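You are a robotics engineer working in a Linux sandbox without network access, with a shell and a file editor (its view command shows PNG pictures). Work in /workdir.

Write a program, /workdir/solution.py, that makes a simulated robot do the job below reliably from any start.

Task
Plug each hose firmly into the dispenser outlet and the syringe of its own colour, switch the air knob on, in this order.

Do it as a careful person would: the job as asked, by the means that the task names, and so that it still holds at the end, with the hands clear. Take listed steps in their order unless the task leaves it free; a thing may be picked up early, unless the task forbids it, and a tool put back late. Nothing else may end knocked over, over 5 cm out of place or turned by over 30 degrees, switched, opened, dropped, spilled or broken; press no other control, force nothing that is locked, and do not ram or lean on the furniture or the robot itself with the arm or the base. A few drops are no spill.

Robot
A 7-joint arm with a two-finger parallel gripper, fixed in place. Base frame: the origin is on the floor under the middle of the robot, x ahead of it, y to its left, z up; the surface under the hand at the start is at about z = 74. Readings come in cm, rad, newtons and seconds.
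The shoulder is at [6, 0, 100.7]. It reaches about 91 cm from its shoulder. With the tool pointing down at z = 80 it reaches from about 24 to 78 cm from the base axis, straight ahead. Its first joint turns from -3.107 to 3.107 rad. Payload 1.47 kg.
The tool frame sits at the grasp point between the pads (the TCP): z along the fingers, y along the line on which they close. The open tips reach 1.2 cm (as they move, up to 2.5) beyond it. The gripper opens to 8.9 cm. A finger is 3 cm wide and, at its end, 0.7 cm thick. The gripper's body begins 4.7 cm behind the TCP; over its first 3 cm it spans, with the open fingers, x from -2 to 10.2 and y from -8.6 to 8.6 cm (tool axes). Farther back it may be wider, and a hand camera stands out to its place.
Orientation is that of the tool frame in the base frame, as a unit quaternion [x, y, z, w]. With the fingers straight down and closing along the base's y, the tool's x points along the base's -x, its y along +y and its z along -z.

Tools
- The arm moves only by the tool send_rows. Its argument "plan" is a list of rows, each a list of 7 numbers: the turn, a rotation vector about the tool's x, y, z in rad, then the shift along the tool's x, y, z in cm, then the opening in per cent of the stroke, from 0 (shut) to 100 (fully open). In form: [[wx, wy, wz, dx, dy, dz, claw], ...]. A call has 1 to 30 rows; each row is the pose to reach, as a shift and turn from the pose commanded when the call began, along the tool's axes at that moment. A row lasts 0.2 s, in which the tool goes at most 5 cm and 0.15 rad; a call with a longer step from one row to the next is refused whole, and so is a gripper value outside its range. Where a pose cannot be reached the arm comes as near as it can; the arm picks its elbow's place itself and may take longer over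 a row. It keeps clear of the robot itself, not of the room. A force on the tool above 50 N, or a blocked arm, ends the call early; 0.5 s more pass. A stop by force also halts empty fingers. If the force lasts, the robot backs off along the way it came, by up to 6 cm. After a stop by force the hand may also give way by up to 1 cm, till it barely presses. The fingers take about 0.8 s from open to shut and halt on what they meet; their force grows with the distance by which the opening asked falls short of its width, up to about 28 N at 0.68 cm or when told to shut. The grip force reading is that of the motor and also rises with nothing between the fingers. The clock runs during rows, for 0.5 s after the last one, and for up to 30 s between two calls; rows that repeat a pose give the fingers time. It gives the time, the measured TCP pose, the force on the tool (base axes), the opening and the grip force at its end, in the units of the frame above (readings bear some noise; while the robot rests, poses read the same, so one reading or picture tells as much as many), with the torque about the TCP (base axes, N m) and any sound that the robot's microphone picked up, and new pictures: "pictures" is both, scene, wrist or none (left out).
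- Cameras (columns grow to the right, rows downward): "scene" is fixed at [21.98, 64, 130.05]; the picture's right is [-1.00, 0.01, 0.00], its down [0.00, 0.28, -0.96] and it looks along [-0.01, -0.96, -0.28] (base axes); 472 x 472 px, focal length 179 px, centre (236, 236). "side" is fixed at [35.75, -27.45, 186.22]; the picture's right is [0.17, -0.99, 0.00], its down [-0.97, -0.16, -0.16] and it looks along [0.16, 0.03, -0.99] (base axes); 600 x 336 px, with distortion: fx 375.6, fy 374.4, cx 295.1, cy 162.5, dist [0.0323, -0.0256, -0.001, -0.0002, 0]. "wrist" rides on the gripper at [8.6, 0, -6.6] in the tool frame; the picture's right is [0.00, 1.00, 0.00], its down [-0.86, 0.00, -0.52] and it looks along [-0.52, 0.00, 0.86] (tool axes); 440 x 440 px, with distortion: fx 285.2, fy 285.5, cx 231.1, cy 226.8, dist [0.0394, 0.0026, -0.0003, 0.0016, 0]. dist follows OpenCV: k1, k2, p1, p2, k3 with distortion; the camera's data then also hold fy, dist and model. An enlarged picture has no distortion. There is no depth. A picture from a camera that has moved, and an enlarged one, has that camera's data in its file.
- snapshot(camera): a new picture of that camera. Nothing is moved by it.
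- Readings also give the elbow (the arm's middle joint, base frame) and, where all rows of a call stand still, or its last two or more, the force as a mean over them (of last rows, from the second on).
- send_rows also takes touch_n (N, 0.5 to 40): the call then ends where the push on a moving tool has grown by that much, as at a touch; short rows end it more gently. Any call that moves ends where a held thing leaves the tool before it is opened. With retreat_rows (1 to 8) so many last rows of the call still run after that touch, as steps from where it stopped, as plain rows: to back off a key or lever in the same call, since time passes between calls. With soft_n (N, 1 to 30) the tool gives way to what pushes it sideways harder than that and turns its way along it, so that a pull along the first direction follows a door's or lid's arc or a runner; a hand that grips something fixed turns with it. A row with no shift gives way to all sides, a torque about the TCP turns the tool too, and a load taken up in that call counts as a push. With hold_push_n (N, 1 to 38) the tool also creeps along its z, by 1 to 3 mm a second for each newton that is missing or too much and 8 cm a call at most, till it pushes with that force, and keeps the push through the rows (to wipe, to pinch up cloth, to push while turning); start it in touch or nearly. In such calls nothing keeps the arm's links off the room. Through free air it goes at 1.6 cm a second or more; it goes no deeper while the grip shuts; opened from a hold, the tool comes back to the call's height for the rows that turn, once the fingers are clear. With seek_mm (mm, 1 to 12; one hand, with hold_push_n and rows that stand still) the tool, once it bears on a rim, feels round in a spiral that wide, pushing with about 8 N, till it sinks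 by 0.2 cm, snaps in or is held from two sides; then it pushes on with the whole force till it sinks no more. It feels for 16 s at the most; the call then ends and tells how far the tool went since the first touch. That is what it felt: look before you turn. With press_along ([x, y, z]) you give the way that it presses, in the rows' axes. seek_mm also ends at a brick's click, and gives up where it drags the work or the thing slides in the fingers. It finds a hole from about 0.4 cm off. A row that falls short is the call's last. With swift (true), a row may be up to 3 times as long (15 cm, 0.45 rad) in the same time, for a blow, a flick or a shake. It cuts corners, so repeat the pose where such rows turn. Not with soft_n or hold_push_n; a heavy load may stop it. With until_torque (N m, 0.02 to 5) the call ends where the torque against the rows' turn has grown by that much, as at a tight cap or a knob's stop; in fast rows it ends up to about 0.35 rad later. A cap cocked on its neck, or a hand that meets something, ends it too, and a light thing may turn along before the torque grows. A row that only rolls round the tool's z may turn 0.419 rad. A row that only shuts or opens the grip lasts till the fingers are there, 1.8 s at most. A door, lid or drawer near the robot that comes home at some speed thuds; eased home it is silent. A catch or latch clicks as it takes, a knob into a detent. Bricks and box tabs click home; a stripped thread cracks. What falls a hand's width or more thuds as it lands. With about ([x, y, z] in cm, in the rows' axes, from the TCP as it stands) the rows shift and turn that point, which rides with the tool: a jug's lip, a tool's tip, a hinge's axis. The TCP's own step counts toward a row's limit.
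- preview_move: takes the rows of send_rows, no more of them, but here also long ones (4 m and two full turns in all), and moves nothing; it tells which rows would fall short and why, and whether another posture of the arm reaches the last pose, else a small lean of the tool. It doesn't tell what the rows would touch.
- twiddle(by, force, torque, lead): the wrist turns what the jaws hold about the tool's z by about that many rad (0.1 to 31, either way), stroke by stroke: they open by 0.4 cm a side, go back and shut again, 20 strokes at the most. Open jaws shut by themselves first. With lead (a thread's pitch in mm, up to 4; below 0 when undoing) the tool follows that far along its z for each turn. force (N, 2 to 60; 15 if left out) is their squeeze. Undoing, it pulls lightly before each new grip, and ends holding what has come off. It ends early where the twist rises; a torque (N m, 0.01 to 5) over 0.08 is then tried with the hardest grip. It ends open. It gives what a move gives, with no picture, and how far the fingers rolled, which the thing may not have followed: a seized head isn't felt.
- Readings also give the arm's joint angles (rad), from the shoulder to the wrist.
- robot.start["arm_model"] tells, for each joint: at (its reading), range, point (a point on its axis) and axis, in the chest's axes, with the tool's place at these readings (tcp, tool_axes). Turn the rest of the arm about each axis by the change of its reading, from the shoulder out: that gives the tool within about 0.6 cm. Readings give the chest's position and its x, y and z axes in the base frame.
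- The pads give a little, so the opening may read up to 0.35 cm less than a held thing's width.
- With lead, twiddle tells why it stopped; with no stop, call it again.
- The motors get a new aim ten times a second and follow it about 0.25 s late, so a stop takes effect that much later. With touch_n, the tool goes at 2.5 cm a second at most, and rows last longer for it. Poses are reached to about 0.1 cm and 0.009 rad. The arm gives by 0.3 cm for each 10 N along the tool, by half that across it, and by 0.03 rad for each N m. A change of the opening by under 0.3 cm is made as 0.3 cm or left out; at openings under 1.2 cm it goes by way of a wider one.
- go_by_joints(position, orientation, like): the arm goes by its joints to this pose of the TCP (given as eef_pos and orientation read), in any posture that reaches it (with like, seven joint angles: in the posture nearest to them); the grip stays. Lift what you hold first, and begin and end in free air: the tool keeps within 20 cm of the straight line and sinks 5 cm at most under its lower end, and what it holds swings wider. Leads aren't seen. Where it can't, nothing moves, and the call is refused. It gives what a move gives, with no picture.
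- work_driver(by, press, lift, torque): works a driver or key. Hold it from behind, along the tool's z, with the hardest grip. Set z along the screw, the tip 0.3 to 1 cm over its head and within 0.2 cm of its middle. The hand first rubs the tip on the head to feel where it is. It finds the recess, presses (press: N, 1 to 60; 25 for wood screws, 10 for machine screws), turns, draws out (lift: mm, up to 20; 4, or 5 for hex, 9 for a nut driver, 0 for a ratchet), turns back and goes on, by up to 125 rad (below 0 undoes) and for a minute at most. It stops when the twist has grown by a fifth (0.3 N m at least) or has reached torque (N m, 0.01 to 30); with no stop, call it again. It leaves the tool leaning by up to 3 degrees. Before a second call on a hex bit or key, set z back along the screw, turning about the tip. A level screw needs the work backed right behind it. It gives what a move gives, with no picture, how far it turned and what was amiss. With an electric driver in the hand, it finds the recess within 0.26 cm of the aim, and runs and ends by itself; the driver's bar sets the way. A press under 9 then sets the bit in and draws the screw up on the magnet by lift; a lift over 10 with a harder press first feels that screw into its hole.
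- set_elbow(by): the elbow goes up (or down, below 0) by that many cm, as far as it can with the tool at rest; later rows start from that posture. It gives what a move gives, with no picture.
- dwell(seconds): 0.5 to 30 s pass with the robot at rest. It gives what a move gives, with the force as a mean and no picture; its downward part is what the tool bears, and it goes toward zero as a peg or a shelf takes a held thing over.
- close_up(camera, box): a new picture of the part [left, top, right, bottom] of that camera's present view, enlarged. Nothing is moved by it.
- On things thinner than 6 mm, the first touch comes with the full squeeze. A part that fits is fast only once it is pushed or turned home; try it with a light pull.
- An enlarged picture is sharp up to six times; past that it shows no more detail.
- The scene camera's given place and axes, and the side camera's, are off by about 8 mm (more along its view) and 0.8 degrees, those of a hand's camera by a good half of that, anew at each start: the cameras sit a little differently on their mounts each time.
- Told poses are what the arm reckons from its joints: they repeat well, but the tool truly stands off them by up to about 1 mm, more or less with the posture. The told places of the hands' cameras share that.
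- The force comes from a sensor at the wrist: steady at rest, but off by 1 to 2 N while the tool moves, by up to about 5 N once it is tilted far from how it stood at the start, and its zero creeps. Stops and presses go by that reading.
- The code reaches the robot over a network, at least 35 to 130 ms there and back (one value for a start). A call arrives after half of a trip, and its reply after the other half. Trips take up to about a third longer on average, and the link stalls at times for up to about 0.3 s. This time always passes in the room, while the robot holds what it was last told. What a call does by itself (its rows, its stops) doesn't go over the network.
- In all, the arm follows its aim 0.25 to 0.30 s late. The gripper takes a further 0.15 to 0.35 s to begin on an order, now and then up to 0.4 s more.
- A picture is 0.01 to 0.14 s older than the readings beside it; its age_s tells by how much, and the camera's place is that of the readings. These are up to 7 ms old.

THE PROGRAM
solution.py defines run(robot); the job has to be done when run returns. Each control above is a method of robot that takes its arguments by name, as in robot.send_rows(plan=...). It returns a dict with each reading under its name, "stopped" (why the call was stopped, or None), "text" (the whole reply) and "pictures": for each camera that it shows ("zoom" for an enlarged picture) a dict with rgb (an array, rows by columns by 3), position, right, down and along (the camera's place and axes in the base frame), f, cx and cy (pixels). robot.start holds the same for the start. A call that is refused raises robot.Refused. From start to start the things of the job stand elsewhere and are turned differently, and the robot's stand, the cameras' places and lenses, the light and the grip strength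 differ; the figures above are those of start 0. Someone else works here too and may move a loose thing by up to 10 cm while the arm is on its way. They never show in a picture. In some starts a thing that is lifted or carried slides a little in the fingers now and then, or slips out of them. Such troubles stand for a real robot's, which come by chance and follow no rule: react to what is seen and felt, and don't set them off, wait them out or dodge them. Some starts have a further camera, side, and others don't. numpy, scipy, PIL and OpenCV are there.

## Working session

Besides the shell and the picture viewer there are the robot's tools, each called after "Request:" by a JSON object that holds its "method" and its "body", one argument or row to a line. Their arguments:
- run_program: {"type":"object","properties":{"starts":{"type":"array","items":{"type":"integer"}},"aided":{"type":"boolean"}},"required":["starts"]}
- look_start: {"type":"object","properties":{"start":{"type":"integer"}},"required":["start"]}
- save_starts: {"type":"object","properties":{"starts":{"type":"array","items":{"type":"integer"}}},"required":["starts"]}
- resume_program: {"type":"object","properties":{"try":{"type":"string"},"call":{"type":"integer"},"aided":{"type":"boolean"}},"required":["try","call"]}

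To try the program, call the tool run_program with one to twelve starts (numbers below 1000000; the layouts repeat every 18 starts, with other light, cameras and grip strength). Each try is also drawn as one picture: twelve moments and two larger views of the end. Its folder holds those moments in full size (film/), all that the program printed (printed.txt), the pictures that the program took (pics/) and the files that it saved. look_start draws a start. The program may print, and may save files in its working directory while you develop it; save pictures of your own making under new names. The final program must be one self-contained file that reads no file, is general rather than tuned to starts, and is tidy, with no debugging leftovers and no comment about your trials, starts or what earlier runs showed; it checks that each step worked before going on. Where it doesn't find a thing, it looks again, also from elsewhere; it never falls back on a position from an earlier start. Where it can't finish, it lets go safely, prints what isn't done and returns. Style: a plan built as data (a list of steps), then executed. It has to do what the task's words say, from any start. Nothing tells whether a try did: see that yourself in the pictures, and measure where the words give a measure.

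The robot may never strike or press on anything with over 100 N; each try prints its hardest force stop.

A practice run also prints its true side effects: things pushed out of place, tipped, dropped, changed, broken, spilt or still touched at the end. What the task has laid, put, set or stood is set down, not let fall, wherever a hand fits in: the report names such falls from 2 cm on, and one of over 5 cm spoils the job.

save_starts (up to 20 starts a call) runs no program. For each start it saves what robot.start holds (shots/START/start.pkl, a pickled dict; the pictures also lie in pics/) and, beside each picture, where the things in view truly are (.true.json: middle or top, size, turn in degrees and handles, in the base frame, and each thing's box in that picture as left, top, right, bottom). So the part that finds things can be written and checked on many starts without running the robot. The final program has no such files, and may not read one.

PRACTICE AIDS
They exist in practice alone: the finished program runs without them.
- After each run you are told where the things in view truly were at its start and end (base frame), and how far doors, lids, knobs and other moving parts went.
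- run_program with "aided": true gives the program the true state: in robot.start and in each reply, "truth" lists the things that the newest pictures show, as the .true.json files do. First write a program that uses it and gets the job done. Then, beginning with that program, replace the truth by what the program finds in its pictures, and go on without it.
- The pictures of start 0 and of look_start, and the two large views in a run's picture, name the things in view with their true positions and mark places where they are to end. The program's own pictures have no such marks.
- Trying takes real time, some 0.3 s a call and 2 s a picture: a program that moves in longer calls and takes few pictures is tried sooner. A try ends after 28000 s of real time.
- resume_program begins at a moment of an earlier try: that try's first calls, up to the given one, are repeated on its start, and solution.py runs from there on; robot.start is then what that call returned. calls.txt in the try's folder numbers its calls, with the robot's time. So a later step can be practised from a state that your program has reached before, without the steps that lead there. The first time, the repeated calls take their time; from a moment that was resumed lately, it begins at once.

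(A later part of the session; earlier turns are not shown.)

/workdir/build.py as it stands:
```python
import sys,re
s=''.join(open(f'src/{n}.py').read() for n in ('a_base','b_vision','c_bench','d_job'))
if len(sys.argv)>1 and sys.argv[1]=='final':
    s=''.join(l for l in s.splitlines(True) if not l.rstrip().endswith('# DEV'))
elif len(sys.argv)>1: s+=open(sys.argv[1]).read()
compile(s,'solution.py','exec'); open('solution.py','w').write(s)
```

```bash
cd /workdir && sed -i 's/np.arange(-2.8, TIP, 0.1)\])) > 0.07/np.arange(-2.8, TIP, 0.1)])) > 0.05/' src/c_bench.py && grep -n "TIP, 0.1" src/c_bench.py && python build.py
```

```text
182:        return self.share(self.others, plug([[x, 0, 0.4] for x in np.arange(-2.8, TIP, 0.1)])) > 0.05
```

Request:
{"method": "run_program", "body": {
  "starts": [92,110,79,97,80,102,159,71,109,121,82,86]
}}

```text
start 92: the program ran to its end; ended at 625 s after 403 calls; force stops 0; side effects: none; picture: runs/045_start92/film.png
truly, at the start (base frame, cm): yellow hose middle [36.8, 18.2, 74.3]; yellow hose plug middle [18.4, 33.9, 74.7], turned 50.0 degrees; yellow hose plug middle [55.2, 2.5, 74.7], turned -130.0 degrees; green hose middle [50.4, 21.4, 74.4]; green hose plug middle [37.7, 41.8, 74.7], turned 31.0 degrees; green hose plug middle [63.4, 1.1, 74.7], turned -151.0 degrees; red hose middle [39.7, 26.6, 74.4]; red hose plug middle [20.2, 39.4, 74.7], turned 56.0 degrees; red hose plug middle [59.5, 14.4, 74.7], turned -117.0 degrees; air knob middle [46.5, 44.9, 84.2], turned to 0.0 degrees (shut 0.0, open 90.0)
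truly, at the end (base frame, cm): yellow hose middle [52.3, 24.9, 83.9]; yellow hose plug middle [44.0, 39.0, 78.5], turned -44.0 degrees; yellow hose plug middle [67.2, 17.7, 89.7], turned 85.0 degrees; green hose middle [49.7, 25.3, 82.5]; green hose plug middle [48.1, 34.9, 78.5], turned -44.0 degrees; green hose plug middle [58.0, 26.9, 89.7], turned 88.0 degrees; red hose middle [49.1, 29.0, 83.5]; red hose plug middle [39.9, 43.1, 78.5], turned -43.0 degrees; red hose plug middle [62.6, 22.3, 89.7], turned 85.0 degrees; air knob middle [46.5, 44.9, 84.2], turned to 90.0 degrees (shut 0.0, open 90.0)
truly, parts that move: air knob turns from 0 (shut) to 90 (open) degrees: 0 at the start, 0 to 90 on the way, 90 at the end

start 110: the program ran to its end; ended at 710 s after 437 calls; force stops 0; side effects: none; picture: runs/045_start110/film.png
truly, at the start (base frame, cm): yellow hose middle [36.8, 18.2, 74.3]; yellow hose plug middle [18.4, 33.9, 74.7], turned 50.0 degrees; yellow hose plug middle [55.2, 2.5, 74.7], turned -130.0 degrees; green hose middle [50.4, 21.4, 74.4]; green hose plug middle [37.7, 41.8, 74.7], turned 31.0 degrees; green hose plug middle [63.4, 1.1, 74.7], turned -151.0 degrees; red hose middle [39.7, 26.6, 74.4]; red hose plug middle [20.2, 39.4, 74.7], turned 56.0 degrees; red hose plug middle [59.5, 14.4, 74.7], turned -117.0 degrees; air knob middle [46.5, 44.9, 84.2], turned to 0.0 degrees (shut 0.0, open 90.0)
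truly, at the end (base frame, cm): yellow hose middle [52.3, 24.9, 84.0]; yellow hose plug middle [44.0, 39.0, 78.5], turned -44.0 degrees; yellow hose plug middle [67.2, 17.7, 89.7], turned 86.0 degrees; green hose middle [48.3, 25.0, 81.5]; green hose plug middle [48.1, 34.9, 78.5], turned -44.0 degrees; green hose plug middle [58.0, 26.9, 89.7], turned 114.0 degrees; red hose middle [49.4, 29.8, 84.0]; red hose plug middle [39.9, 43.1, 78.5], turned 136.0 degrees; red hose plug middle [62.6, 22.3, 89.7], turned -55.0 degrees; air knob middle [46.5, 44.9, 84.2], turned to 90.0 degrees (shut 0.0, open 90.0)
truly, parts that move: air knob turns from 0 (shut) to 90 (open) degrees: 0 at the start, 0 to 90 on the way, 90 at the end

start 79: the program ran to its end; ended at 997 s after 586 calls; force stops 0; side effects: none; picture: runs/045_start79/film.png
truly, at the start (base frame, cm): yellow hose middle [24.3, 40.9, 74.3]; yellow hose plug middle [0.1, 41.2, 74.7], turned 89.0 degrees; yellow hose plug middle [48.5, 40.7, 74.7], turned -91.0 degrees; green hose middle [36.0, 56.2, 74.3]; green hose plug middle [11.7, 55.5, 74.7], turned 95.0 degrees; green hose plug middle [59.9, 60.1, 74.7], turned -85.0 degrees; red hose middle [29.3, 60.1, 74.8]; red hose plug middle [4.2, 57.3, 74.7], turned 100.0 degrees; red hose plug middle [51.9, 65.8, 74.7], turned -79.0 degrees; air knob middle [11.1, 64.6, 84.2], turned to 0.0 degrees (shut 0.0, open 90.0)
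truly, at the end (base frame, cm): yellow hose middle [29.5, 54.7, 83.6]; yellow hose plug middle [13.5, 58.7, 78.5], turned 1.0 degrees; yellow hose plug middle [45.0, 60.0, 89.7], turned 130.0 degrees; green hose middle [29.8, 54.8, 81.9]; green hose plug middle [19.3, 58.7, 78.5], turned 2.0 degrees; green hose plug middle [32.0, 60.0, 89.7], turned 133.0 degrees; red hose middle [22.9, 53.6, 81.7]; red hose plug middle [7.7, 58.7, 78.5], turned 1.0 degrees; red hose plug middle [38.5, 60.0, 89.7], turned 128.0 degrees; air knob middle [11.1, 64.6, 84.2], turned to 90.0 degrees (shut 0.0, open 90.0)
truly, parts that move: air knob turns from 0 (shut) to 90 (open) degrees: 0 at the start, 0 to 90 on the way, 90 at the end

start 97: the program ran to its end; ended at 775 s after 479 calls; force stops 4, the hardest at 74 N; side effects: none; picture: runs/045_start97/film.png
truly, at the start (base frame, cm): yellow hose middle [24.3, 40.9, 74.3]; yellow hose plug middle [0.1, 41.2, 74.7], turned 89.0 degrees; yellow hose plug middle [48.5, 40.7, 74.7], turned -91.0 degrees; green hose middle [36.0, 56.2, 74.3]; green hose plug middle [11.7, 55.5, 74.7], turned 95.0 degrees; green hose plug middle [59.9, 60.1, 74.7], turned -85.0 degrees; red hose middle [29.3, 60.1, 74.8]; red hose plug middle [4.2, 57.3, 74.7], turned 100.0 degrees; red hose plug middle [51.9, 65.8, 74.7], turned -79.0 degrees; air knob middle [11.1, 64.6, 84.2], turned to 0.0 degrees (shut 0.0, open 90.0)
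truly, at the end (base frame, cm): yellow hose middle [29.4, 54.7, 83.7]; yellow hose plug middle [13.5, 58.7, 78.5], turned 1.0 degrees; yellow hose plug middle [45.0, 60.0, 89.7], turned 131.0 degrees; green hose middle [29.2, 54.1, 81.2]; green hose plug middle [19.3, 58.7, 78.5], turned 1.0 degrees; green hose plug middle [32.0, 60.0, 89.7], turned 131.0 degrees; red hose middle [22.8, 54.3, 81.9]; red hose plug middle [7.7, 58.7, 78.5], turned 0.0 degrees; red hose plug middle [38.6, 59.9, 89.7], turned 101.0 degrees; air knob middle [11.1, 64.6, 84.2], turned to 90.0 degrees (shut 0.0, open 90.0)
truly, parts that move: air knob turns from 0 (shut) to 90 (open) degrees: 0 at the start, 0 to 90 on the way, 90 at the end

start 80: the program ran to its end; ended at 684 s after 428 calls; force stops 0; side effects: none; picture: runs/045_start80/film.png
truly, at the start (base frame, cm): yellow hose middle [56.6, 10.7, 74.3]; yellow hose plug middle [44.8, 31.7, 74.7], turned 33.0 degrees; yellow hose plug middle [70.9, -9.1, 74.7], turned -147.0 degrees; green hose middle [47.3, 12.1, 74.3]; green hose plug middle [30.4, 29.4, 74.7], turned 44.0 degrees; green hose plug middle [64.3, -5.1, 74.7], turned -136.0 degrees; red hose middle [47.2, 24.1, 74.3]; red hose plug middle [31.3, 42.4, 74.7], turned 41.0 degrees; red hose plug middle [63.1, 5.9, 74.7], turned -139.0 degrees; air knob middle [53.5, 37.8, 84.2], turned to 0.0 degrees (shut 0.0, open 90.0)
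truly, at the end (base frame, cm): yellow hose middle [59.8, 17.9, 82.9]; yellow hose plug middle [51.1, 32.0, 78.5], turned -44.0 degrees; yellow hose plug middle [74.2, 10.6, 89.7], turned 85.0 degrees; green hose middle [55.9, 18.0, 82.8]; green hose plug middle [55.2, 27.9, 78.5], turned -43.0 degrees; green hose plug middle [65.0, 19.8, 89.7], turned 88.0 degrees; red hose middle [55.8, 22.7, 83.3]; red hose plug middle [47.0, 36.1, 78.5], turned -44.0 degrees; red hose plug middle [69.7, 15.2, 89.7], turned 86.0 degrees; air knob middle [53.5, 37.8, 84.2], turned to 90.0 degrees (shut 0.0, open 90.0)
truly, parts that move: air knob turns from 0 (shut) to 90 (open) degrees: 0 at the start, 0 to 90 on the way, 90 at the end

start 102: the program ran to its end; ended at 20 s after 21 calls; force stops 0; side effects: none; picture: runs/045_start102/film.png
truly, at the start (base frame, cm): yellow hose middle [32.2, 25.5, 74.3]; yellow hose plug middle [14.8, 42.4, 74.7], turned 46.0 degrees; yellow hose plug middle [49.6, 8.7, 74.7], turned -134.0 degrees; green hose middle [33.6, 36.5, 74.3]; green hose plug middle [15.1, 52.1, 74.7], turned 50.0 degrees; green hose plug middle [52.0, 20.6, 74.7], turned -133.0 degrees; red hose middle [43.2, 35.3, 74.3]; red hose plug middle [28.8, 54.8, 74.7], turned 37.0 degrees; red hose plug middle [58.3, 16.1, 74.7], turned -144.0 degrees; air knob middle [39.4, 52.0, 84.2], turned to 0.0 degrees (shut 0.0, open 90.0); green bangle middle [1.1, 58.3, 74.4], turned -172.0 degrees; wide blue bangle middle [7.3, 64.4, 74.7], turned 169.0 degrees; yellow bangle middle [-5.1, 64.5, 74.4], turned 157.0 degrees; wide pink bangle middle [13.4, 70.6, 75.0], turned 152.0 degrees; white bangle middle [1.1, 70.6, 74.4], turned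 158.0 degrees; red bangle middle [7.2, 76.8, 74.4], turned -171.0 degrees
truly, at the end (base frame, cm): yellow hose middle [32.2, 25.5, 74.3]; yellow hose plug middle [14.8, 42.4, 74.7], turned 46.0 degrees; yellow hose plug middle [49.6, 8.7, 74.7], turned -134.0 degrees; green hose middle [33.6, 36.5, 74.3]; green hose plug middle [15.1, 52.1, 74.7], turned 50.0 degrees; green hose plug middle [52.0, 20.6, 74.7], turned -133.0 degrees; red hose middle [43.2, 35.3, 74.3]; red hose plug middle [28.8, 54.8, 74.7], turned 37.0 degrees; red hose plug middle [58.3, 16.1, 74.7], turned -144.0 degrees; air knob middle [39.4, 52.0, 84.2], turned to 0.0 degrees (shut 0.0, open 90.0)
truly, parts that move: air knob turns from 0 (shut) to 90 (open) degrees: 0 at the start, 0 to 0 on the way, 0 at the end
Not done:
  find the dispenser and the syringes (the arm fell short)
  measure the holes and the knob
  bring the plug for the first syringe to the front
  bring the plug for the second syringe to the front
  bring the plug for the third syringe to the front
  plug the first outlet
  plug the second outlet
  plug the third outlet
  plug the first syringe
  plug the second syringe
  plug the third syringe
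  check all plugs
  switch the air on
  take the hand clear

start 159: the program ran to its end; ended at 704 s after 445 calls; force stops 0; side effects: none; picture: runs/045_start159/film.png
truly, at the start (base frame, cm): yellow hose middle [31.6, 15.8, 74.3]; yellow hose plug middle [14.4, 32.8, 74.7], turned 45.0 degrees; yellow hose plug middle [48.8, -1.2, 74.7], turned -135.0 degrees; green hose middle [42.0, 24.5, 74.4]; green hose plug middle [30.9, 45.4, 74.7], turned 35.0 degrees; green hose plug middle [53.8, 4.1, 74.7], turned -144.0 degrees; red hose middle [48.2, 20.8, 74.3]; red hose plug middle [29.9, 36.0, 74.7], turned 48.0 degrees; red hose plug middle [67.0, 6.1, 74.7], turned -131.0 degrees; air knob middle [39.4, 44.9, 84.2], turned to 0.0 degrees (shut 0.0, open 90.0); green bangle middle [1.1, 51.2, 74.4], turned -172.0 degrees; wide blue bangle middle [7.3, 57.3, 74.7], turned 169.0 degrees
truly, at the end (base frame, cm): yellow hose middle [46.1, 24.8, 83.7]; yellow hose plug middle [36.9, 39.0, 78.5], turned 135.0 degrees; yellow hose plug middle [60.1, 17.7, 89.7], turned 88.0 degrees; green hose middle [42.5, 26.2, 80.9]; green hose plug middle [41.0, 34.9, 78.5], turned -44.0 degrees; green hose plug middle [50.9, 26.9, 89.7], turned 85.0 degrees; red hose middle [41.8, 29.8, 83.2]; red hose plug middle [32.8, 43.1, 78.5], turned -44.0 degrees; red hose plug middle [55.5, 22.2, 89.7], turned 86.0 degrees; air knob middle [39.4, 44.9, 84.2], turned to 90.0 degrees (shut 0.0, open 90.0)
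truly, parts that move: air knob turns from 0 (shut) to 90 (open) degrees: 0 at the start, 0 to 90 on the way, 90 at the end

start 71: the program ran to its end; ended at 703 s after 425 calls; force stops 0; side effects: none; picture: runs/045_start71/film.png
truly, at the start (base frame, cm): yellow hose middle [28.6, 29.3, 74.3]; yellow hose plug middle [13.6, 48.3, 74.7], turned 38.0 degrees; yellow hose plug middle [43.6, 10.2, 74.7], turned -142.0 degrees; green hose middle [48.7, 30.5, 74.5]; green hose plug middle [31.7, 47.7, 74.7], turned 48.0 degrees; green hose plug middle [67.7, 15.3, 74.7], turned -132.0 degrees; red hose middle [42.6, 32.2, 74.3]; red hose plug middle [24.4, 48.2, 74.7], turned 49.0 degrees; red hose plug middle [60.8, 16.2, 74.7], turned -131.0 degrees; air knob middle [42.9, 48.4, 84.2], turned to 0.0 degrees (shut 0.0, open 90.0)
truly, at the end (base frame, cm): yellow hose middle [48.7, 28.4, 84.0]; yellow hose plug middle [40.4, 42.5, 78.5], turned -46.0 degrees; yellow hose plug middle [63.6, 21.2, 89.7], turned 86.0 degrees; green hose middle [46.0, 28.6, 82.0]; green hose plug middle [44.5, 38.5, 78.5], turned -44.0 degrees; green hose plug middle [54.4, 30.5, 89.7], turned 56.0 degrees; red hose middle [44.3, 32.6, 83.7]; red hose plug middle [36.4, 46.7, 78.5], turned -44.0 degrees; red hose plug middle [59.0, 25.8, 89.7], turned 86.0 degrees; air knob middle [42.9, 48.4, 84.2], turned to 90.0 degrees (shut 0.0, open 90.0)
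truly, parts that move: air knob turns from 0 (shut) to 90 (open) degrees: 0 at the start, 0 to 90 on the way, 90 at the end

start 109: the program ran to its end; ended at 892 s after 538 calls; force stops 0; side effects: none; picture: runs/045_start109/film.png
truly, at the start (base frame, cm): yellow hose middle [32.6, 34.3, 74.3]; yellow hose plug middle [15.9, 51.9, 74.7], turned 44.0 degrees; yellow hose plug middle [49.3, 16.8, 74.7], turned -136.0 degrees; green hose middle [34.9, 26.3, 74.3]; green hose plug middle [18.2, 43.9, 74.7], turned 43.0 degrees; green hose plug middle [51.5, 8.8, 74.7], turned -137.0 degrees; red hose middle [47.2, 34.7, 74.6]; red hose plug middle [30.3, 52.3, 74.7], turned 50.0 degrees; red hose plug middle [67.2, 20.9, 74.7], turned -130.0 degrees; air knob middle [39.4, 52.0, 84.2], turned to 0.0 degrees (shut 0.0, open 90.0)
truly, at the end (base frame, cm): yellow hose middle [45.7, 32.6, 83.3]; yellow hose plug middle [36.9, 46.1, 78.5], turned -43.0 degrees; yellow hose plug middle [60.1, 24.7, 89.7], turned 86.0 degrees; green hose middle [42.5, 32.9, 81.0]; green hose plug middle [41.0, 42.0, 78.4], turned -41.0 degrees; green hose plug middle [50.9, 33.9, 89.7], turned 86.0 degrees; red hose middle [41.4, 36.0, 82.3]; red hose plug middle [32.8, 50.2, 78.5], turned -43.0 degrees; red hose plug middle [55.5, 29.3, 89.7], turned 57.0 degrees; air knob middle [39.4, 52.0, 84.2], turned to 90.0 degrees (shut 0.0, open 90.0)
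truly, parts that move: air knob turns from 0 (shut) to 90 (open) degrees: 0 at the start, 0 to 90 on the way, 90 at the end

start 121: the program ran to its end; ended at 584 s after 374 calls; force stops 0; side effects: none; picture: runs/045_start121/film.png
truly, at the start (base frame, cm): yellow hose middle [49.8, 14.4, 74.4]; yellow hose plug middle [29.0, 26.5, 74.7], turned 59.0 degrees; yellow hose plug middle [70.5, 2.0, 74.7], turned -125.0 degrees; green hose middle [38.1, 29.6, 74.5]; green hose plug middle [24.8, 49.5, 74.7], turned 35.0 degrees; green hose plug middle [52.0, 9.8, 74.7], turned -149.0 degrees; red hose middle [46.3, 20.5, 74.3]; red hose plug middle [31.8, 39.9, 74.7], turned 37.0 degrees; red hose plug middle [60.6, 1.0, 74.7], turned -144.0 degrees; air knob middle [46.5, 44.9, 84.2], turned to 0.0 degrees (shut 0.0, open 90.0)
truly, at the end (base frame, cm): yellow hose middle [52.5, 24.9, 83.6]; yellow hose plug middle [44.0, 39.0, 78.5], turned -44.0 degrees; yellow hose plug middle [67.1, 17.6, 89.7], turned 86.0 degrees; green hose middle [48.6, 26.8, 81.9]; green hose plug middle [48.1, 34.9, 78.5], turned -44.0 degrees; green hose plug middle [58.0, 26.9, 89.7], turned 86.0 degrees; red hose middle [48.9, 29.7, 83.4]; red hose plug middle [39.9, 43.1, 78.5], turned -44.0 degrees; red hose plug middle [62.6, 22.3, 89.7], turned 77.0 degrees; air knob middle [46.5, 44.9, 84.2], turned to 90.0 degrees (shut 0.0, open 90.0)
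truly, parts that move: air knob turns from 0 (shut) to 90 (open) degrees: 0 at the start, 0 to 90 on the way, 90 at the end

start 82: the program ran to its end; ended at 590 s after 379 calls; force stops 0; side effects: none; picture: runs/045_start82/film.png
truly, at the start (base frame, cm): yellow hose middle [28.4, -13.4, 74.3]; yellow hose plug middle [28.1, 10.8, 74.8], turned -9.0 degrees; yellow hose plug middle [29.9, -37.6, 74.7], turned -178.0 degrees; green hose middle [31.1, 1.2, 74.3]; green hose plug middle [28.6, 25.3, 74.7], turned 2.0 degrees; green hose plug middle [34.0, -22.7, 74.7], turned -174.0 degrees; red hose middle [36.6, -0.1, 74.3]; red hose plug middle [33.9, 23.9, 74.7], turned 6.0 degrees; red hose plug middle [39.2, -24.2, 74.7], turned -174.0 degrees; air knob middle [54.6, 8.9, 84.2], turned to 0.0 degrees (shut 0.0, open 90.0)
truly, at the end (base frame, cm): yellow hose middle [45.0, -9.4, 83.8]; yellow hose plug middle [48.7, 6.5, 78.5], turned -92.0 degrees; yellow hose plug middle [50.0, -25.0, 89.7], turned 43.0 degrees; green hose middle [41.8, -6.6, 83.4]; green hose plug middle [48.7, 0.7, 78.5], turned -90.0 degrees; green hose plug middle [50.0, -12.0, 89.7], turned 42.0 degrees; red hose middle [45.2, -3.4, 83.4]; red hose plug middle [48.7, 12.3, 78.5], turned -89.0 degrees; red hose plug middle [49.9, -18.5, 89.7], turned 46.0 degrees; air knob middle [54.6, 8.9, 84.2], turned to 90.0 degrees (shut 0.0, open 90.0)
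truly, parts that move: air knob turns from 0 (shut) to 90 (open) degrees: 0 at the start, 0 to 90 on the way, 90 at the end

start 86: the program ran to its end; ended at 697 s after 393 calls; force stops 0; side effects: none; picture: runs/045_start86/film.png
truly, at the start (base frame, cm): yellow hose middle [36.3, 14.2, 74.4]; yellow hose plug middle [19.0, 30.9, 74.7], turned 49.0 degrees; yellow hose plug middle [53.3, -3.0, 74.7], turned -135.0 degrees; green hose middle [31.9, 20.9, 74.3]; green hose plug middle [13.1, 35.8, 74.7], turned 51.0 degrees; green hose plug middle [50.8, 6.0, 74.7], turned -131.0 degrees; red hose middle [47.6, 13.5, 74.3]; red hose plug middle [34.8, 34.0, 74.7], turned 32.0 degrees; red hose plug middle [60.5, -7.0, 74.7], turned -148.0 degrees; air knob middle [46.5, 37.8, 84.2], turned to 0.0 degrees (shut 0.0, open 90.0)
truly, at the end (base frame, cm): yellow hose middle [53.1, 17.6, 83.8]; yellow hose plug middle [44.0, 32.0, 78.5], turned -44.0 degrees; yellow hose plug middle [67.2, 10.6, 89.7], turned 86.0 degrees; green hose middle [49.0, 18.4, 81.5]; green hose plug middle [48.1, 27.8, 78.5], turned -46.0 degrees; green hose plug middle [58.0, 19.8, 89.8], turned 85.0 degrees; red hose middle [48.8, 22.7, 83.3]; red hose plug middle [39.9, 36.1, 78.5], turned -44.0 degrees; red hose plug middle [62.6, 15.2, 89.7], turned 84.0 degrees; air knob middle [46.5, 37.8, 84.2], turned to 90.0 degrees (shut 0.0, open 90.0)
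truly, parts that move: air knob turns from 0 (shut) to 90 (open) degrees: 0 at the start, 0 to 90 on the way, 90 at the end
```

```bash
cd /workdir; ls; cat runs/045_start102/log.txt | head -80; cat runs/045_start102/calls.txt; wc -l src/*.py
```

```text
build.py
cnt.py
cr.py
e1.py
ed.py
gv.py
hv.py
l.txt
layouts.pkl
lg.sh
lg2.sh
lib0.py
m.png
m1.png
m2.png
mkx.py
mont.py
off.py
off2.py
offp.py
pat.py
pf.py
pics
runs
shots
showhand.py
sight.pkl
snaps.py
solution.py
src
src_v1
src_v2
src_v3
src_v4
src_v5
src_v6
start0
t1.py
t10.py
t11.py
t12.py
t13.py
t14.py
t15.py
t16.py
t17.py
t18.py
t19.py
t2.py
t20.py
t21.py
t22.py
t23.py
t24.py
t25.py
t26.py
t3.py
t30.py
t31.py
t32.pkl
t32.py
t33.py
t34.py
t35.py
t4.py
t40.py
t41.py
t42.out
t42.py
t5.py
t50.py
t51.py
t52.py
t53.py
t54.py
t55.py
t56.py
t6.py
t60.py
t61.py
t7.py
t8.py
t9.py
v
vis0.py
x_resume.py
x_tmp.py
   refused Refused('it found no way there; nothing moved') [-17.41  33.88 117.67] [ 0.98 -1.06  0.63  2.27  1.01  1.27 -0.74] [ 1.59 -0.71 -0.02  2.35 -0.02  0.81  0.01]
7.0 FAILED find the dispenser and the syringes the arm fell short
   refused Refused('it found no way there; nothing moved') [-12.64  36.73 117.67] [ 0.96 -0.99  0.6   2.28  0.93  1.18 -0.68] [ 2.42 -0.77 -0.24  2.27 -0.32  0.94  0.25]
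   refused Refused('it found no way there; nothing moved') [-30.33  19.39 117.67] [ 1.09 -1.29  0.63  2.24  1.26  1.61 -0.87] [ 2.41 -0.74 -0.26  2.35 -0.33  0.84  0.25]
13.8 FAILED find the dispenser and the syringes the arm fell short
   refused Refused('it found no way there; nothing moved') [-12.85  36.62 117.67] [ 0.96 -0.99  0.6   2.28  0.93  1.18 -0.68] [ 2.46 -0.73 -0.27  2.25 -0.34  0.93  0.26]
   refused Refused('it found no way there; nothing moved') [-30.44  19.18 117.67] [ 1.13 -1.28  0.63  2.24  1.24  1.58 -0.86] [ 2.44 -0.74 -0.27  2.34 -0.35  0.85  0.27]
18.8 FAILED find the dispenser and the syringes the arm fell short
1 1.4 s send_rows
2 4.0 s go_by_joints
3 4.1 s close_up
4 7.0 s send_rows
5 8.8 s send_rows
6 10.6 s send_rows
7 11.6 s send_rows
8 12.8 s send_rows
9 12.9 s close_up
10 13.8 s send_rows
11 15.4 s send_rows
12 16.4 s send_rows
13 17.8 s send_rows
14 17.9 s close_up
15 18.8 s send_rows
16 20.4 s send_rows
  321 src/a_base.py
  365 src/b_vision.py
  327 src/c_bench.py
  860 src/d_job.py
 1873 total
```

```bash
cd /workdir; cat src/a_base.py
```

```text
"""Plug three hoses between an enamel dispenser and its syringes, then switch the air on.

Lengths are in cm, angles in rad and forces in N. Everything is found with the wrist camera.
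"""
import itertools
from contextlib import suppress
from dataclasses import dataclass, replace
from functools import cached_property, lru_cache

import cv2
import numpy as np
from scipy import ndimage
from scipy.optimize import least_squares
from scipy.spatial.transform import Rotation
import pickle, time  # DEV
np.set_printoptions(precision=2, suppress=True, linewidth=200)  # DEV
def note(*a):  # DEV
    with open('log.txt', 'a') as f: print(*a, file=f)  # DEV

DEG = np.pi / 180
UP = np.array([0.0, 0.0, 1.0])
TABLE = 74.0
COLOURS = ('red', 'yellow', 'green')

# A plug is a hexagonal body with a pin in front and a ferrule behind. Its x points to the pin.
BODY = 2.6
CORNER = 0.866
FLAT = 0.75
PIN = 0.95
TIP = BODY / 2 + PIN
HOSE = 0.45


class Failed(Exception):
    """A step cannot be finished."""


class Mishap(Failed):
    """A move went wrong in a way that another attempt may put right."""


class Short(Mishap):
    """The arm cannot follow a move to its end."""


# ---------------------------------------------------------------------------- geometry

def unit(vector):
    return np.asarray(vector, float) / np.linalg.norm(vector)


def wrap(angle):
    return (angle + np.pi) % (2 * np.pi) - np.pi


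def spin(vector):
    return Rotation.from_rotvec(vector).as_matrix()


def spin_of(matrix):
    return Rotation.from_matrix(matrix).as_rotvec()


def towards(heading):
    return np.array([np.cos(heading), np.sin(heading), 0.0])


def heading_of(vector):
    return np.arctan2(vector[1], vector[0])


def attitude(heading, pitch):
    """Hand axes with the camera on the side of heading and the fingers swung that way by pitch."""
    ahead = towards(heading)
    x = np.cos(pitch) * ahead + np.sin(pitch) * UP
    z = np.sin(pitch) * ahead - np.cos(pitch) * UP
    return np.column_stack([x, np.cross(z, x), z])


def aligning(source, target):
    """The least rotation that takes one unit vector to another."""
    axis = np.cross(source, target)
    return spin(axis / (np.linalg.norm(axis) + 1e-12) * np.arccos(np.clip(source @ target, -1, 1)))


@dataclass(frozen=True, eq=False)
class Pose:
    p: np.ndarray
    R: np.ndarray

    def __call__(self, points):
        return np.asarray(points, float) @ self.R.T + self.p

    def __mul__(self, other):
        return Pose(self(other.p), self.R @ other.R)

    def __sub__(self, shift):
        return Pose(self.p - shift, self.R)

    def __add__(self, shift):
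        return Pose(self.p + shift, self.R)

    def local(self, points):
        return (np.asarray(points, float) - self.p) @ self.R

    def inverse(self):
        return Pose(-self.p @ self.R, self.R.T)

    def varied(self, change):
        """Shifted and turned along its own axes."""
        return self * Pose(change[:3], spin(change[3:]))


def prism(back, front, radius):
    angles = np.arange(6) * np.pi / 3
    return np.array([[x, radius * np.cos(a), radius * np.sin(a)] for x in (back, front) for a in angles])


def corners(low, high):
    return np.array(list(itertools.product(*zip(low, high))), float)


def box_surface(low, high, spacing=1.0):
    axes = [np.linspace(a, b, int(np.ceil((b - a) / spacing)) + 1) for a, b in zip(low, high)]
    grid = np.array(list(itertools.product(*axes)))
    return grid[(np.isclose(grid, low) | np.isclose(grid, high)).any(1)]


PLUG_BODY = prism(-BODY / 2, BODY / 2, CORNER)
PLUG_PIN = prism(BODY / 2, TIP, 0.33)
PLUG_FERRULE = prism(-BODY / 2 - 0.9, -BODY / 2, 0.58)
PLUG_TAIL = prism(-BODY / 2 - 2.0, -BODY / 2 - 0.7, 0.58)
PLUG_NECK = prism(-BODY / 2 - 4.0, -BODY / 2, 1.2)     # where the plug holds its hose off the table


# ---------------------------------------------------------------------------- the arm

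STROKE = 8.9
PAD = 1.5


def reach_of_fingers(width):
    """How far the finger tips stand beyond the TCP at this opening."""
    return np.sqrt(5.5 ** 2 - (width / 2 - 0.89) ** 2) - 3.0


@lru_cache(maxsize=None)
def hand_points(width):
    """Points on the outside of the hand, in the tool frame."""
    tip, inner = reach_of_fingers(width), width / 2
    finger = [((-1.5, inner, tip - 1.6), (1.5, inner + 0.75, tip)),
              ((-1.6, inner, tip - 3.8), (1.6, inner + 1.6, tip - 1.6)),
              ((-1.8, inner, tip - 4.8), (1.8, inner + 2.8, tip - 3.8)),
              ((-2.0, inner, -6.0), (2.0, inner + 4.1, tip - 4.8))]
    body = [((-2.2, -5.3, -7.7), (2.2, 5.3, -4.7)), ((-3.8, -5.3, -15), (3.8, 5.3, -7.7)),
            ((6.5, -2.3, -10), (11.6, 2.3, -5.3)), ((3.8, -1.2, -16), (10, 1.2, -10)),
            ((-6.6, -3, -14), (-3.8, 3, -9)), ((-4.2, -4.2, -29), (4.2, 4.2, -15))]
    one = np.vstack([box_surface(*box) for box in finger])
    return np.vstack([one, one * [1, -1, 1]] + [box_surface(*box, 1.6) for box in body])


class Chain:
    """Kinematics and springiness of the arm."""

    JOINT_GIVE = np.array([1.2, 1.1, 1.1, 1.1, 1.1, 1.9, 1.9]) * 1e-3
    TOOL_GIVE = np.array([1.6, 1.6, 2.8]) * 1e-4
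    TOOL_TWIST = 0.026
    CENTRING = np.array([0, 0, 0.2, 0, 0.06, 0, 0.01])
    POST = np.array([-10.5, 17.0])      # the robot's own camera post

    def __init__(self, start):
        model = start['arm_model']
        chest = Pose(np.array(start['chest position']), np.array(start['chest axes']).T)
        self.rest = np.array(model['at'])
        self.limits = np.array(model['range']) + [0.04, -0.04]
        self.points = chest(model['point'])
        self.axes = np.array([unit(axis) for axis in model['axis']]) @ chest.R.T
        self.tool = Pose(chest(model['tcp']), spin(spin_of(chest.R @ np.array(model['tool_axes']).T)))
        self.shoulder = self.points[0]

    def forward(self, joints):
        """The tool's pose, and the point and axis of each joint."""
        link, points, axes = Pose(np.zeros(3), np.eye(3)), [], []
        for turn, point, axis in zip(spin(self.axes * (joints - self.rest)[:, None]), self.points, self.axes):
            points.append(link(point))
            axes.append(link.R @ axis)
            link = link * Pose(point - turn @ point, turn)
        return link * self.tool, np.array(points), np.array(axes)

    def jacobian(self, joints, length):
        tool, points, axes = self.forward(joints)
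        return tool, np.vstack([np.cross(axes, tool.p - points).T / length, axes.T])

    def off_post(self, joints):
        """The room between the arm and the post."""
        if joints[0] < 1.2:
            return np.inf
        tool, points, _ = self.forward(joints)
        links = np.linspace(points[[1, 3, 5]], [points[3], points[5], tool.p], 8).reshape(-1, 3)
        return np.linalg.norm(links[:, :2] - self.POST, axis=1).min() - 10.5

    def solve(self, pose, seed, centring=5):
        """Joint angles near seed that reach pose, or None."""
        joints = np.array(seed, float)
        for step in range(centring + 25):
            tool, jacobian = self.jacobian(joints, 30)
            error = np.r_[(pose.p - tool.p) / 30, spin_of(pose.R @ tool.R.T)]
            if step >= centring and np.linalg.norm(error) < 2e-3:
                return joints
            inverse = jacobian.T @ np.linalg.inv(jacobian @ jacobian.T + 1e-3 * np.eye(6))
            change = inverse @ error
            if step < centring:
                urge = self.CENTRING * joints
                urge[0] += 0.1 * max(0.0, 6 - self.off_post(joints))
                change -= (np.eye(7) - inverse @ jacobian) @ urge
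            joints = np.clip(joints + change * min(1, 0.3 / (np.abs(change).max() + 1e-9)), *self.limits.T)
        return None

    def bearing(self, point):
        return heading_of(point - self.shoulder)

    def heading(self, pose):
        """Where the camera's side of the hand points, unwrapped the way the wrist has to turn."""
        bearing = self.bearing(pose.p)
        return bearing + wrap(heading_of(pose.R[:, 1]) + np.pi / 2 - bearing)

    def posture(self, pose):
        """The elbow-up joint angles that reach pose, or None."""
        bearing = self.bearing(pose.p)
        roll = np.clip(bearing - self.heading(pose), -2.9, 2.9)
        return self.solve(pose, [bearing, 0, 0, 1.7, 0, 1.4, roll], centring=30)

    def line(self, start, end, pace, turn):
        """Poses on the straight way from start to end, at most pace and turn apart."""
        first, last = self.heading(start), self.heading(end)
        upright = spin(-first * UP) @ start.R
        tilt = spin_of(spin(-last * UP) @ end.R @ upright.T)
        steps = max(np.linalg.norm(end.p - start.p) / pace, np.linalg.norm(np.abs(tilt) + abs(last - first) * UP) / turn)
        shares = np.linspace(0, 1, int(steps) + 2)[1:]
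        return [Pose(start.p + s * (end.p - start.p), spin((first + s * (last - first)) * UP) @ spin(s * tilt) @ upright)
                for s in shares]

    def compliance(self, joints):
        """Shift (m) and turn of the tool for each N and N m on it, in base axes."""
        tool, jacobian = self.jacobian(joints, 100)
        give = (jacobian * self.JOINT_GIVE) @ jacobian.T
        give[:3, :3] += tool.R @ np.diag(self.TOOL_GIVE) @ tool.R.T
        give[3:, 3:] += self.TOOL_TWIST * np.eye(3)
        return give


class Arm:
    """Moves the robot and keeps its latest readings."""

    def __init__(self, robot):
        self.robot = robot
        self.chain = Chain(robot.start)
        self.opening = 100.0
        self.sounds = ''
        self.read(robot.start)

    def read(self, reply):
        self.pose = Pose(np.array(reply['eef_pos']), Rotation.from_quat(reply['orientation']).as_matrix())
        self.joints = np.array(reply['joint angles'])
        self.width = reply['gripper_width']
        self.force = np.array(reply.get('mean force', reply['wrist_force']))
        self.stopped = reply.get('stopped')
        self.sounds += ' '.join(line for line in reply['text'].splitlines() if line.startswith('heard'))
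        self.clock = reply['clock']; self.reply = reply  # DEV
        if self.stopped or 'heard' in reply['text']: note('   !', self.clock, self.stopped, [l for l in reply['text'].splitlines() if l.startswith('heard')])  # DEV

    def send(self, poses, **options):
        rows = [[*spin_of(self.pose.R.T @ pose.R), *self.pose.local(pose.p), self.opening] for pose in poses]
        try:
            self.read(self.robot.send_rows(plan=np.array(rows).tolist(), pictures='none', **options))
        except self.robot.Refused as refusal:
            raise Mishap(f'a move was refused: {refusal}') from refusal

    def slide(self, *route, pace=3.0, turn=0.11, **options):
        """Go along straight lines through the poses of route; a stop on the way ends the move."""
        poses = [self.pose]
        for pose in route:
            poses += self.chain.line(poses[-1], pose, pace, turn)
        poses = poses[1:] + poses[-1:]
        for first in range(0, len(poses), 30):
            self.send(poses[first:first + 30], **options)
            if self.stopped:
                return

    def move(self, *route, **options):
        """Like slide, but the hand has to arrive."""
        self.slide(*route, **options)
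        if self.stopped:
            raise Mishap(f'the move was stopped: {self.stopped}')
        if np.linalg.norm(self.pose.p - route[-1].p) > 1.2:
            raise Short('the arm fell short')

    def swing(self, pose, joints):
        """Go to pose by the joints. False, with nothing moved, where the robot finds no way."""
        try:
            self.read(self.robot.go_by_joints(position=pose.p.tolist(), like=joints.tolist(),
                                              orientation=Rotation.from_matrix(pose.R).as_quat().tolist()))
        except self.robot.Refused:
            note('   refused', repr(__import__('sys').exc_info()[1]), pose.p, joints, self.joints)  # DEV
            return False
        if self.stopped:
            raise Mishap(f'the move was stopped: {self.stopped}')
        return True

    def nudge(self, shift=(0, 0, 0), turn=(0, 0, 0)):
        """Change the commanded pose a little, then stand still to feel the force."""
        steps = int(max(np.linalg.norm(shift) / 0.6, np.linalg.norm(turn) / 0.05)) + 1
        poses = [Pose(self.pose.p + np.multiply(shift, s), spin(np.multiply(turn, s)) @ self.pose.R)
                 for s in np.linspace(0, 1, steps + 1)[1:]]
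        self.send(poses + poses[-1:] * 2)

    def open_to(self, width):
        opening = 100 * width / STROKE
        if opening != self.opening:
            self.opening = opening
            self.send([self.pose])
```

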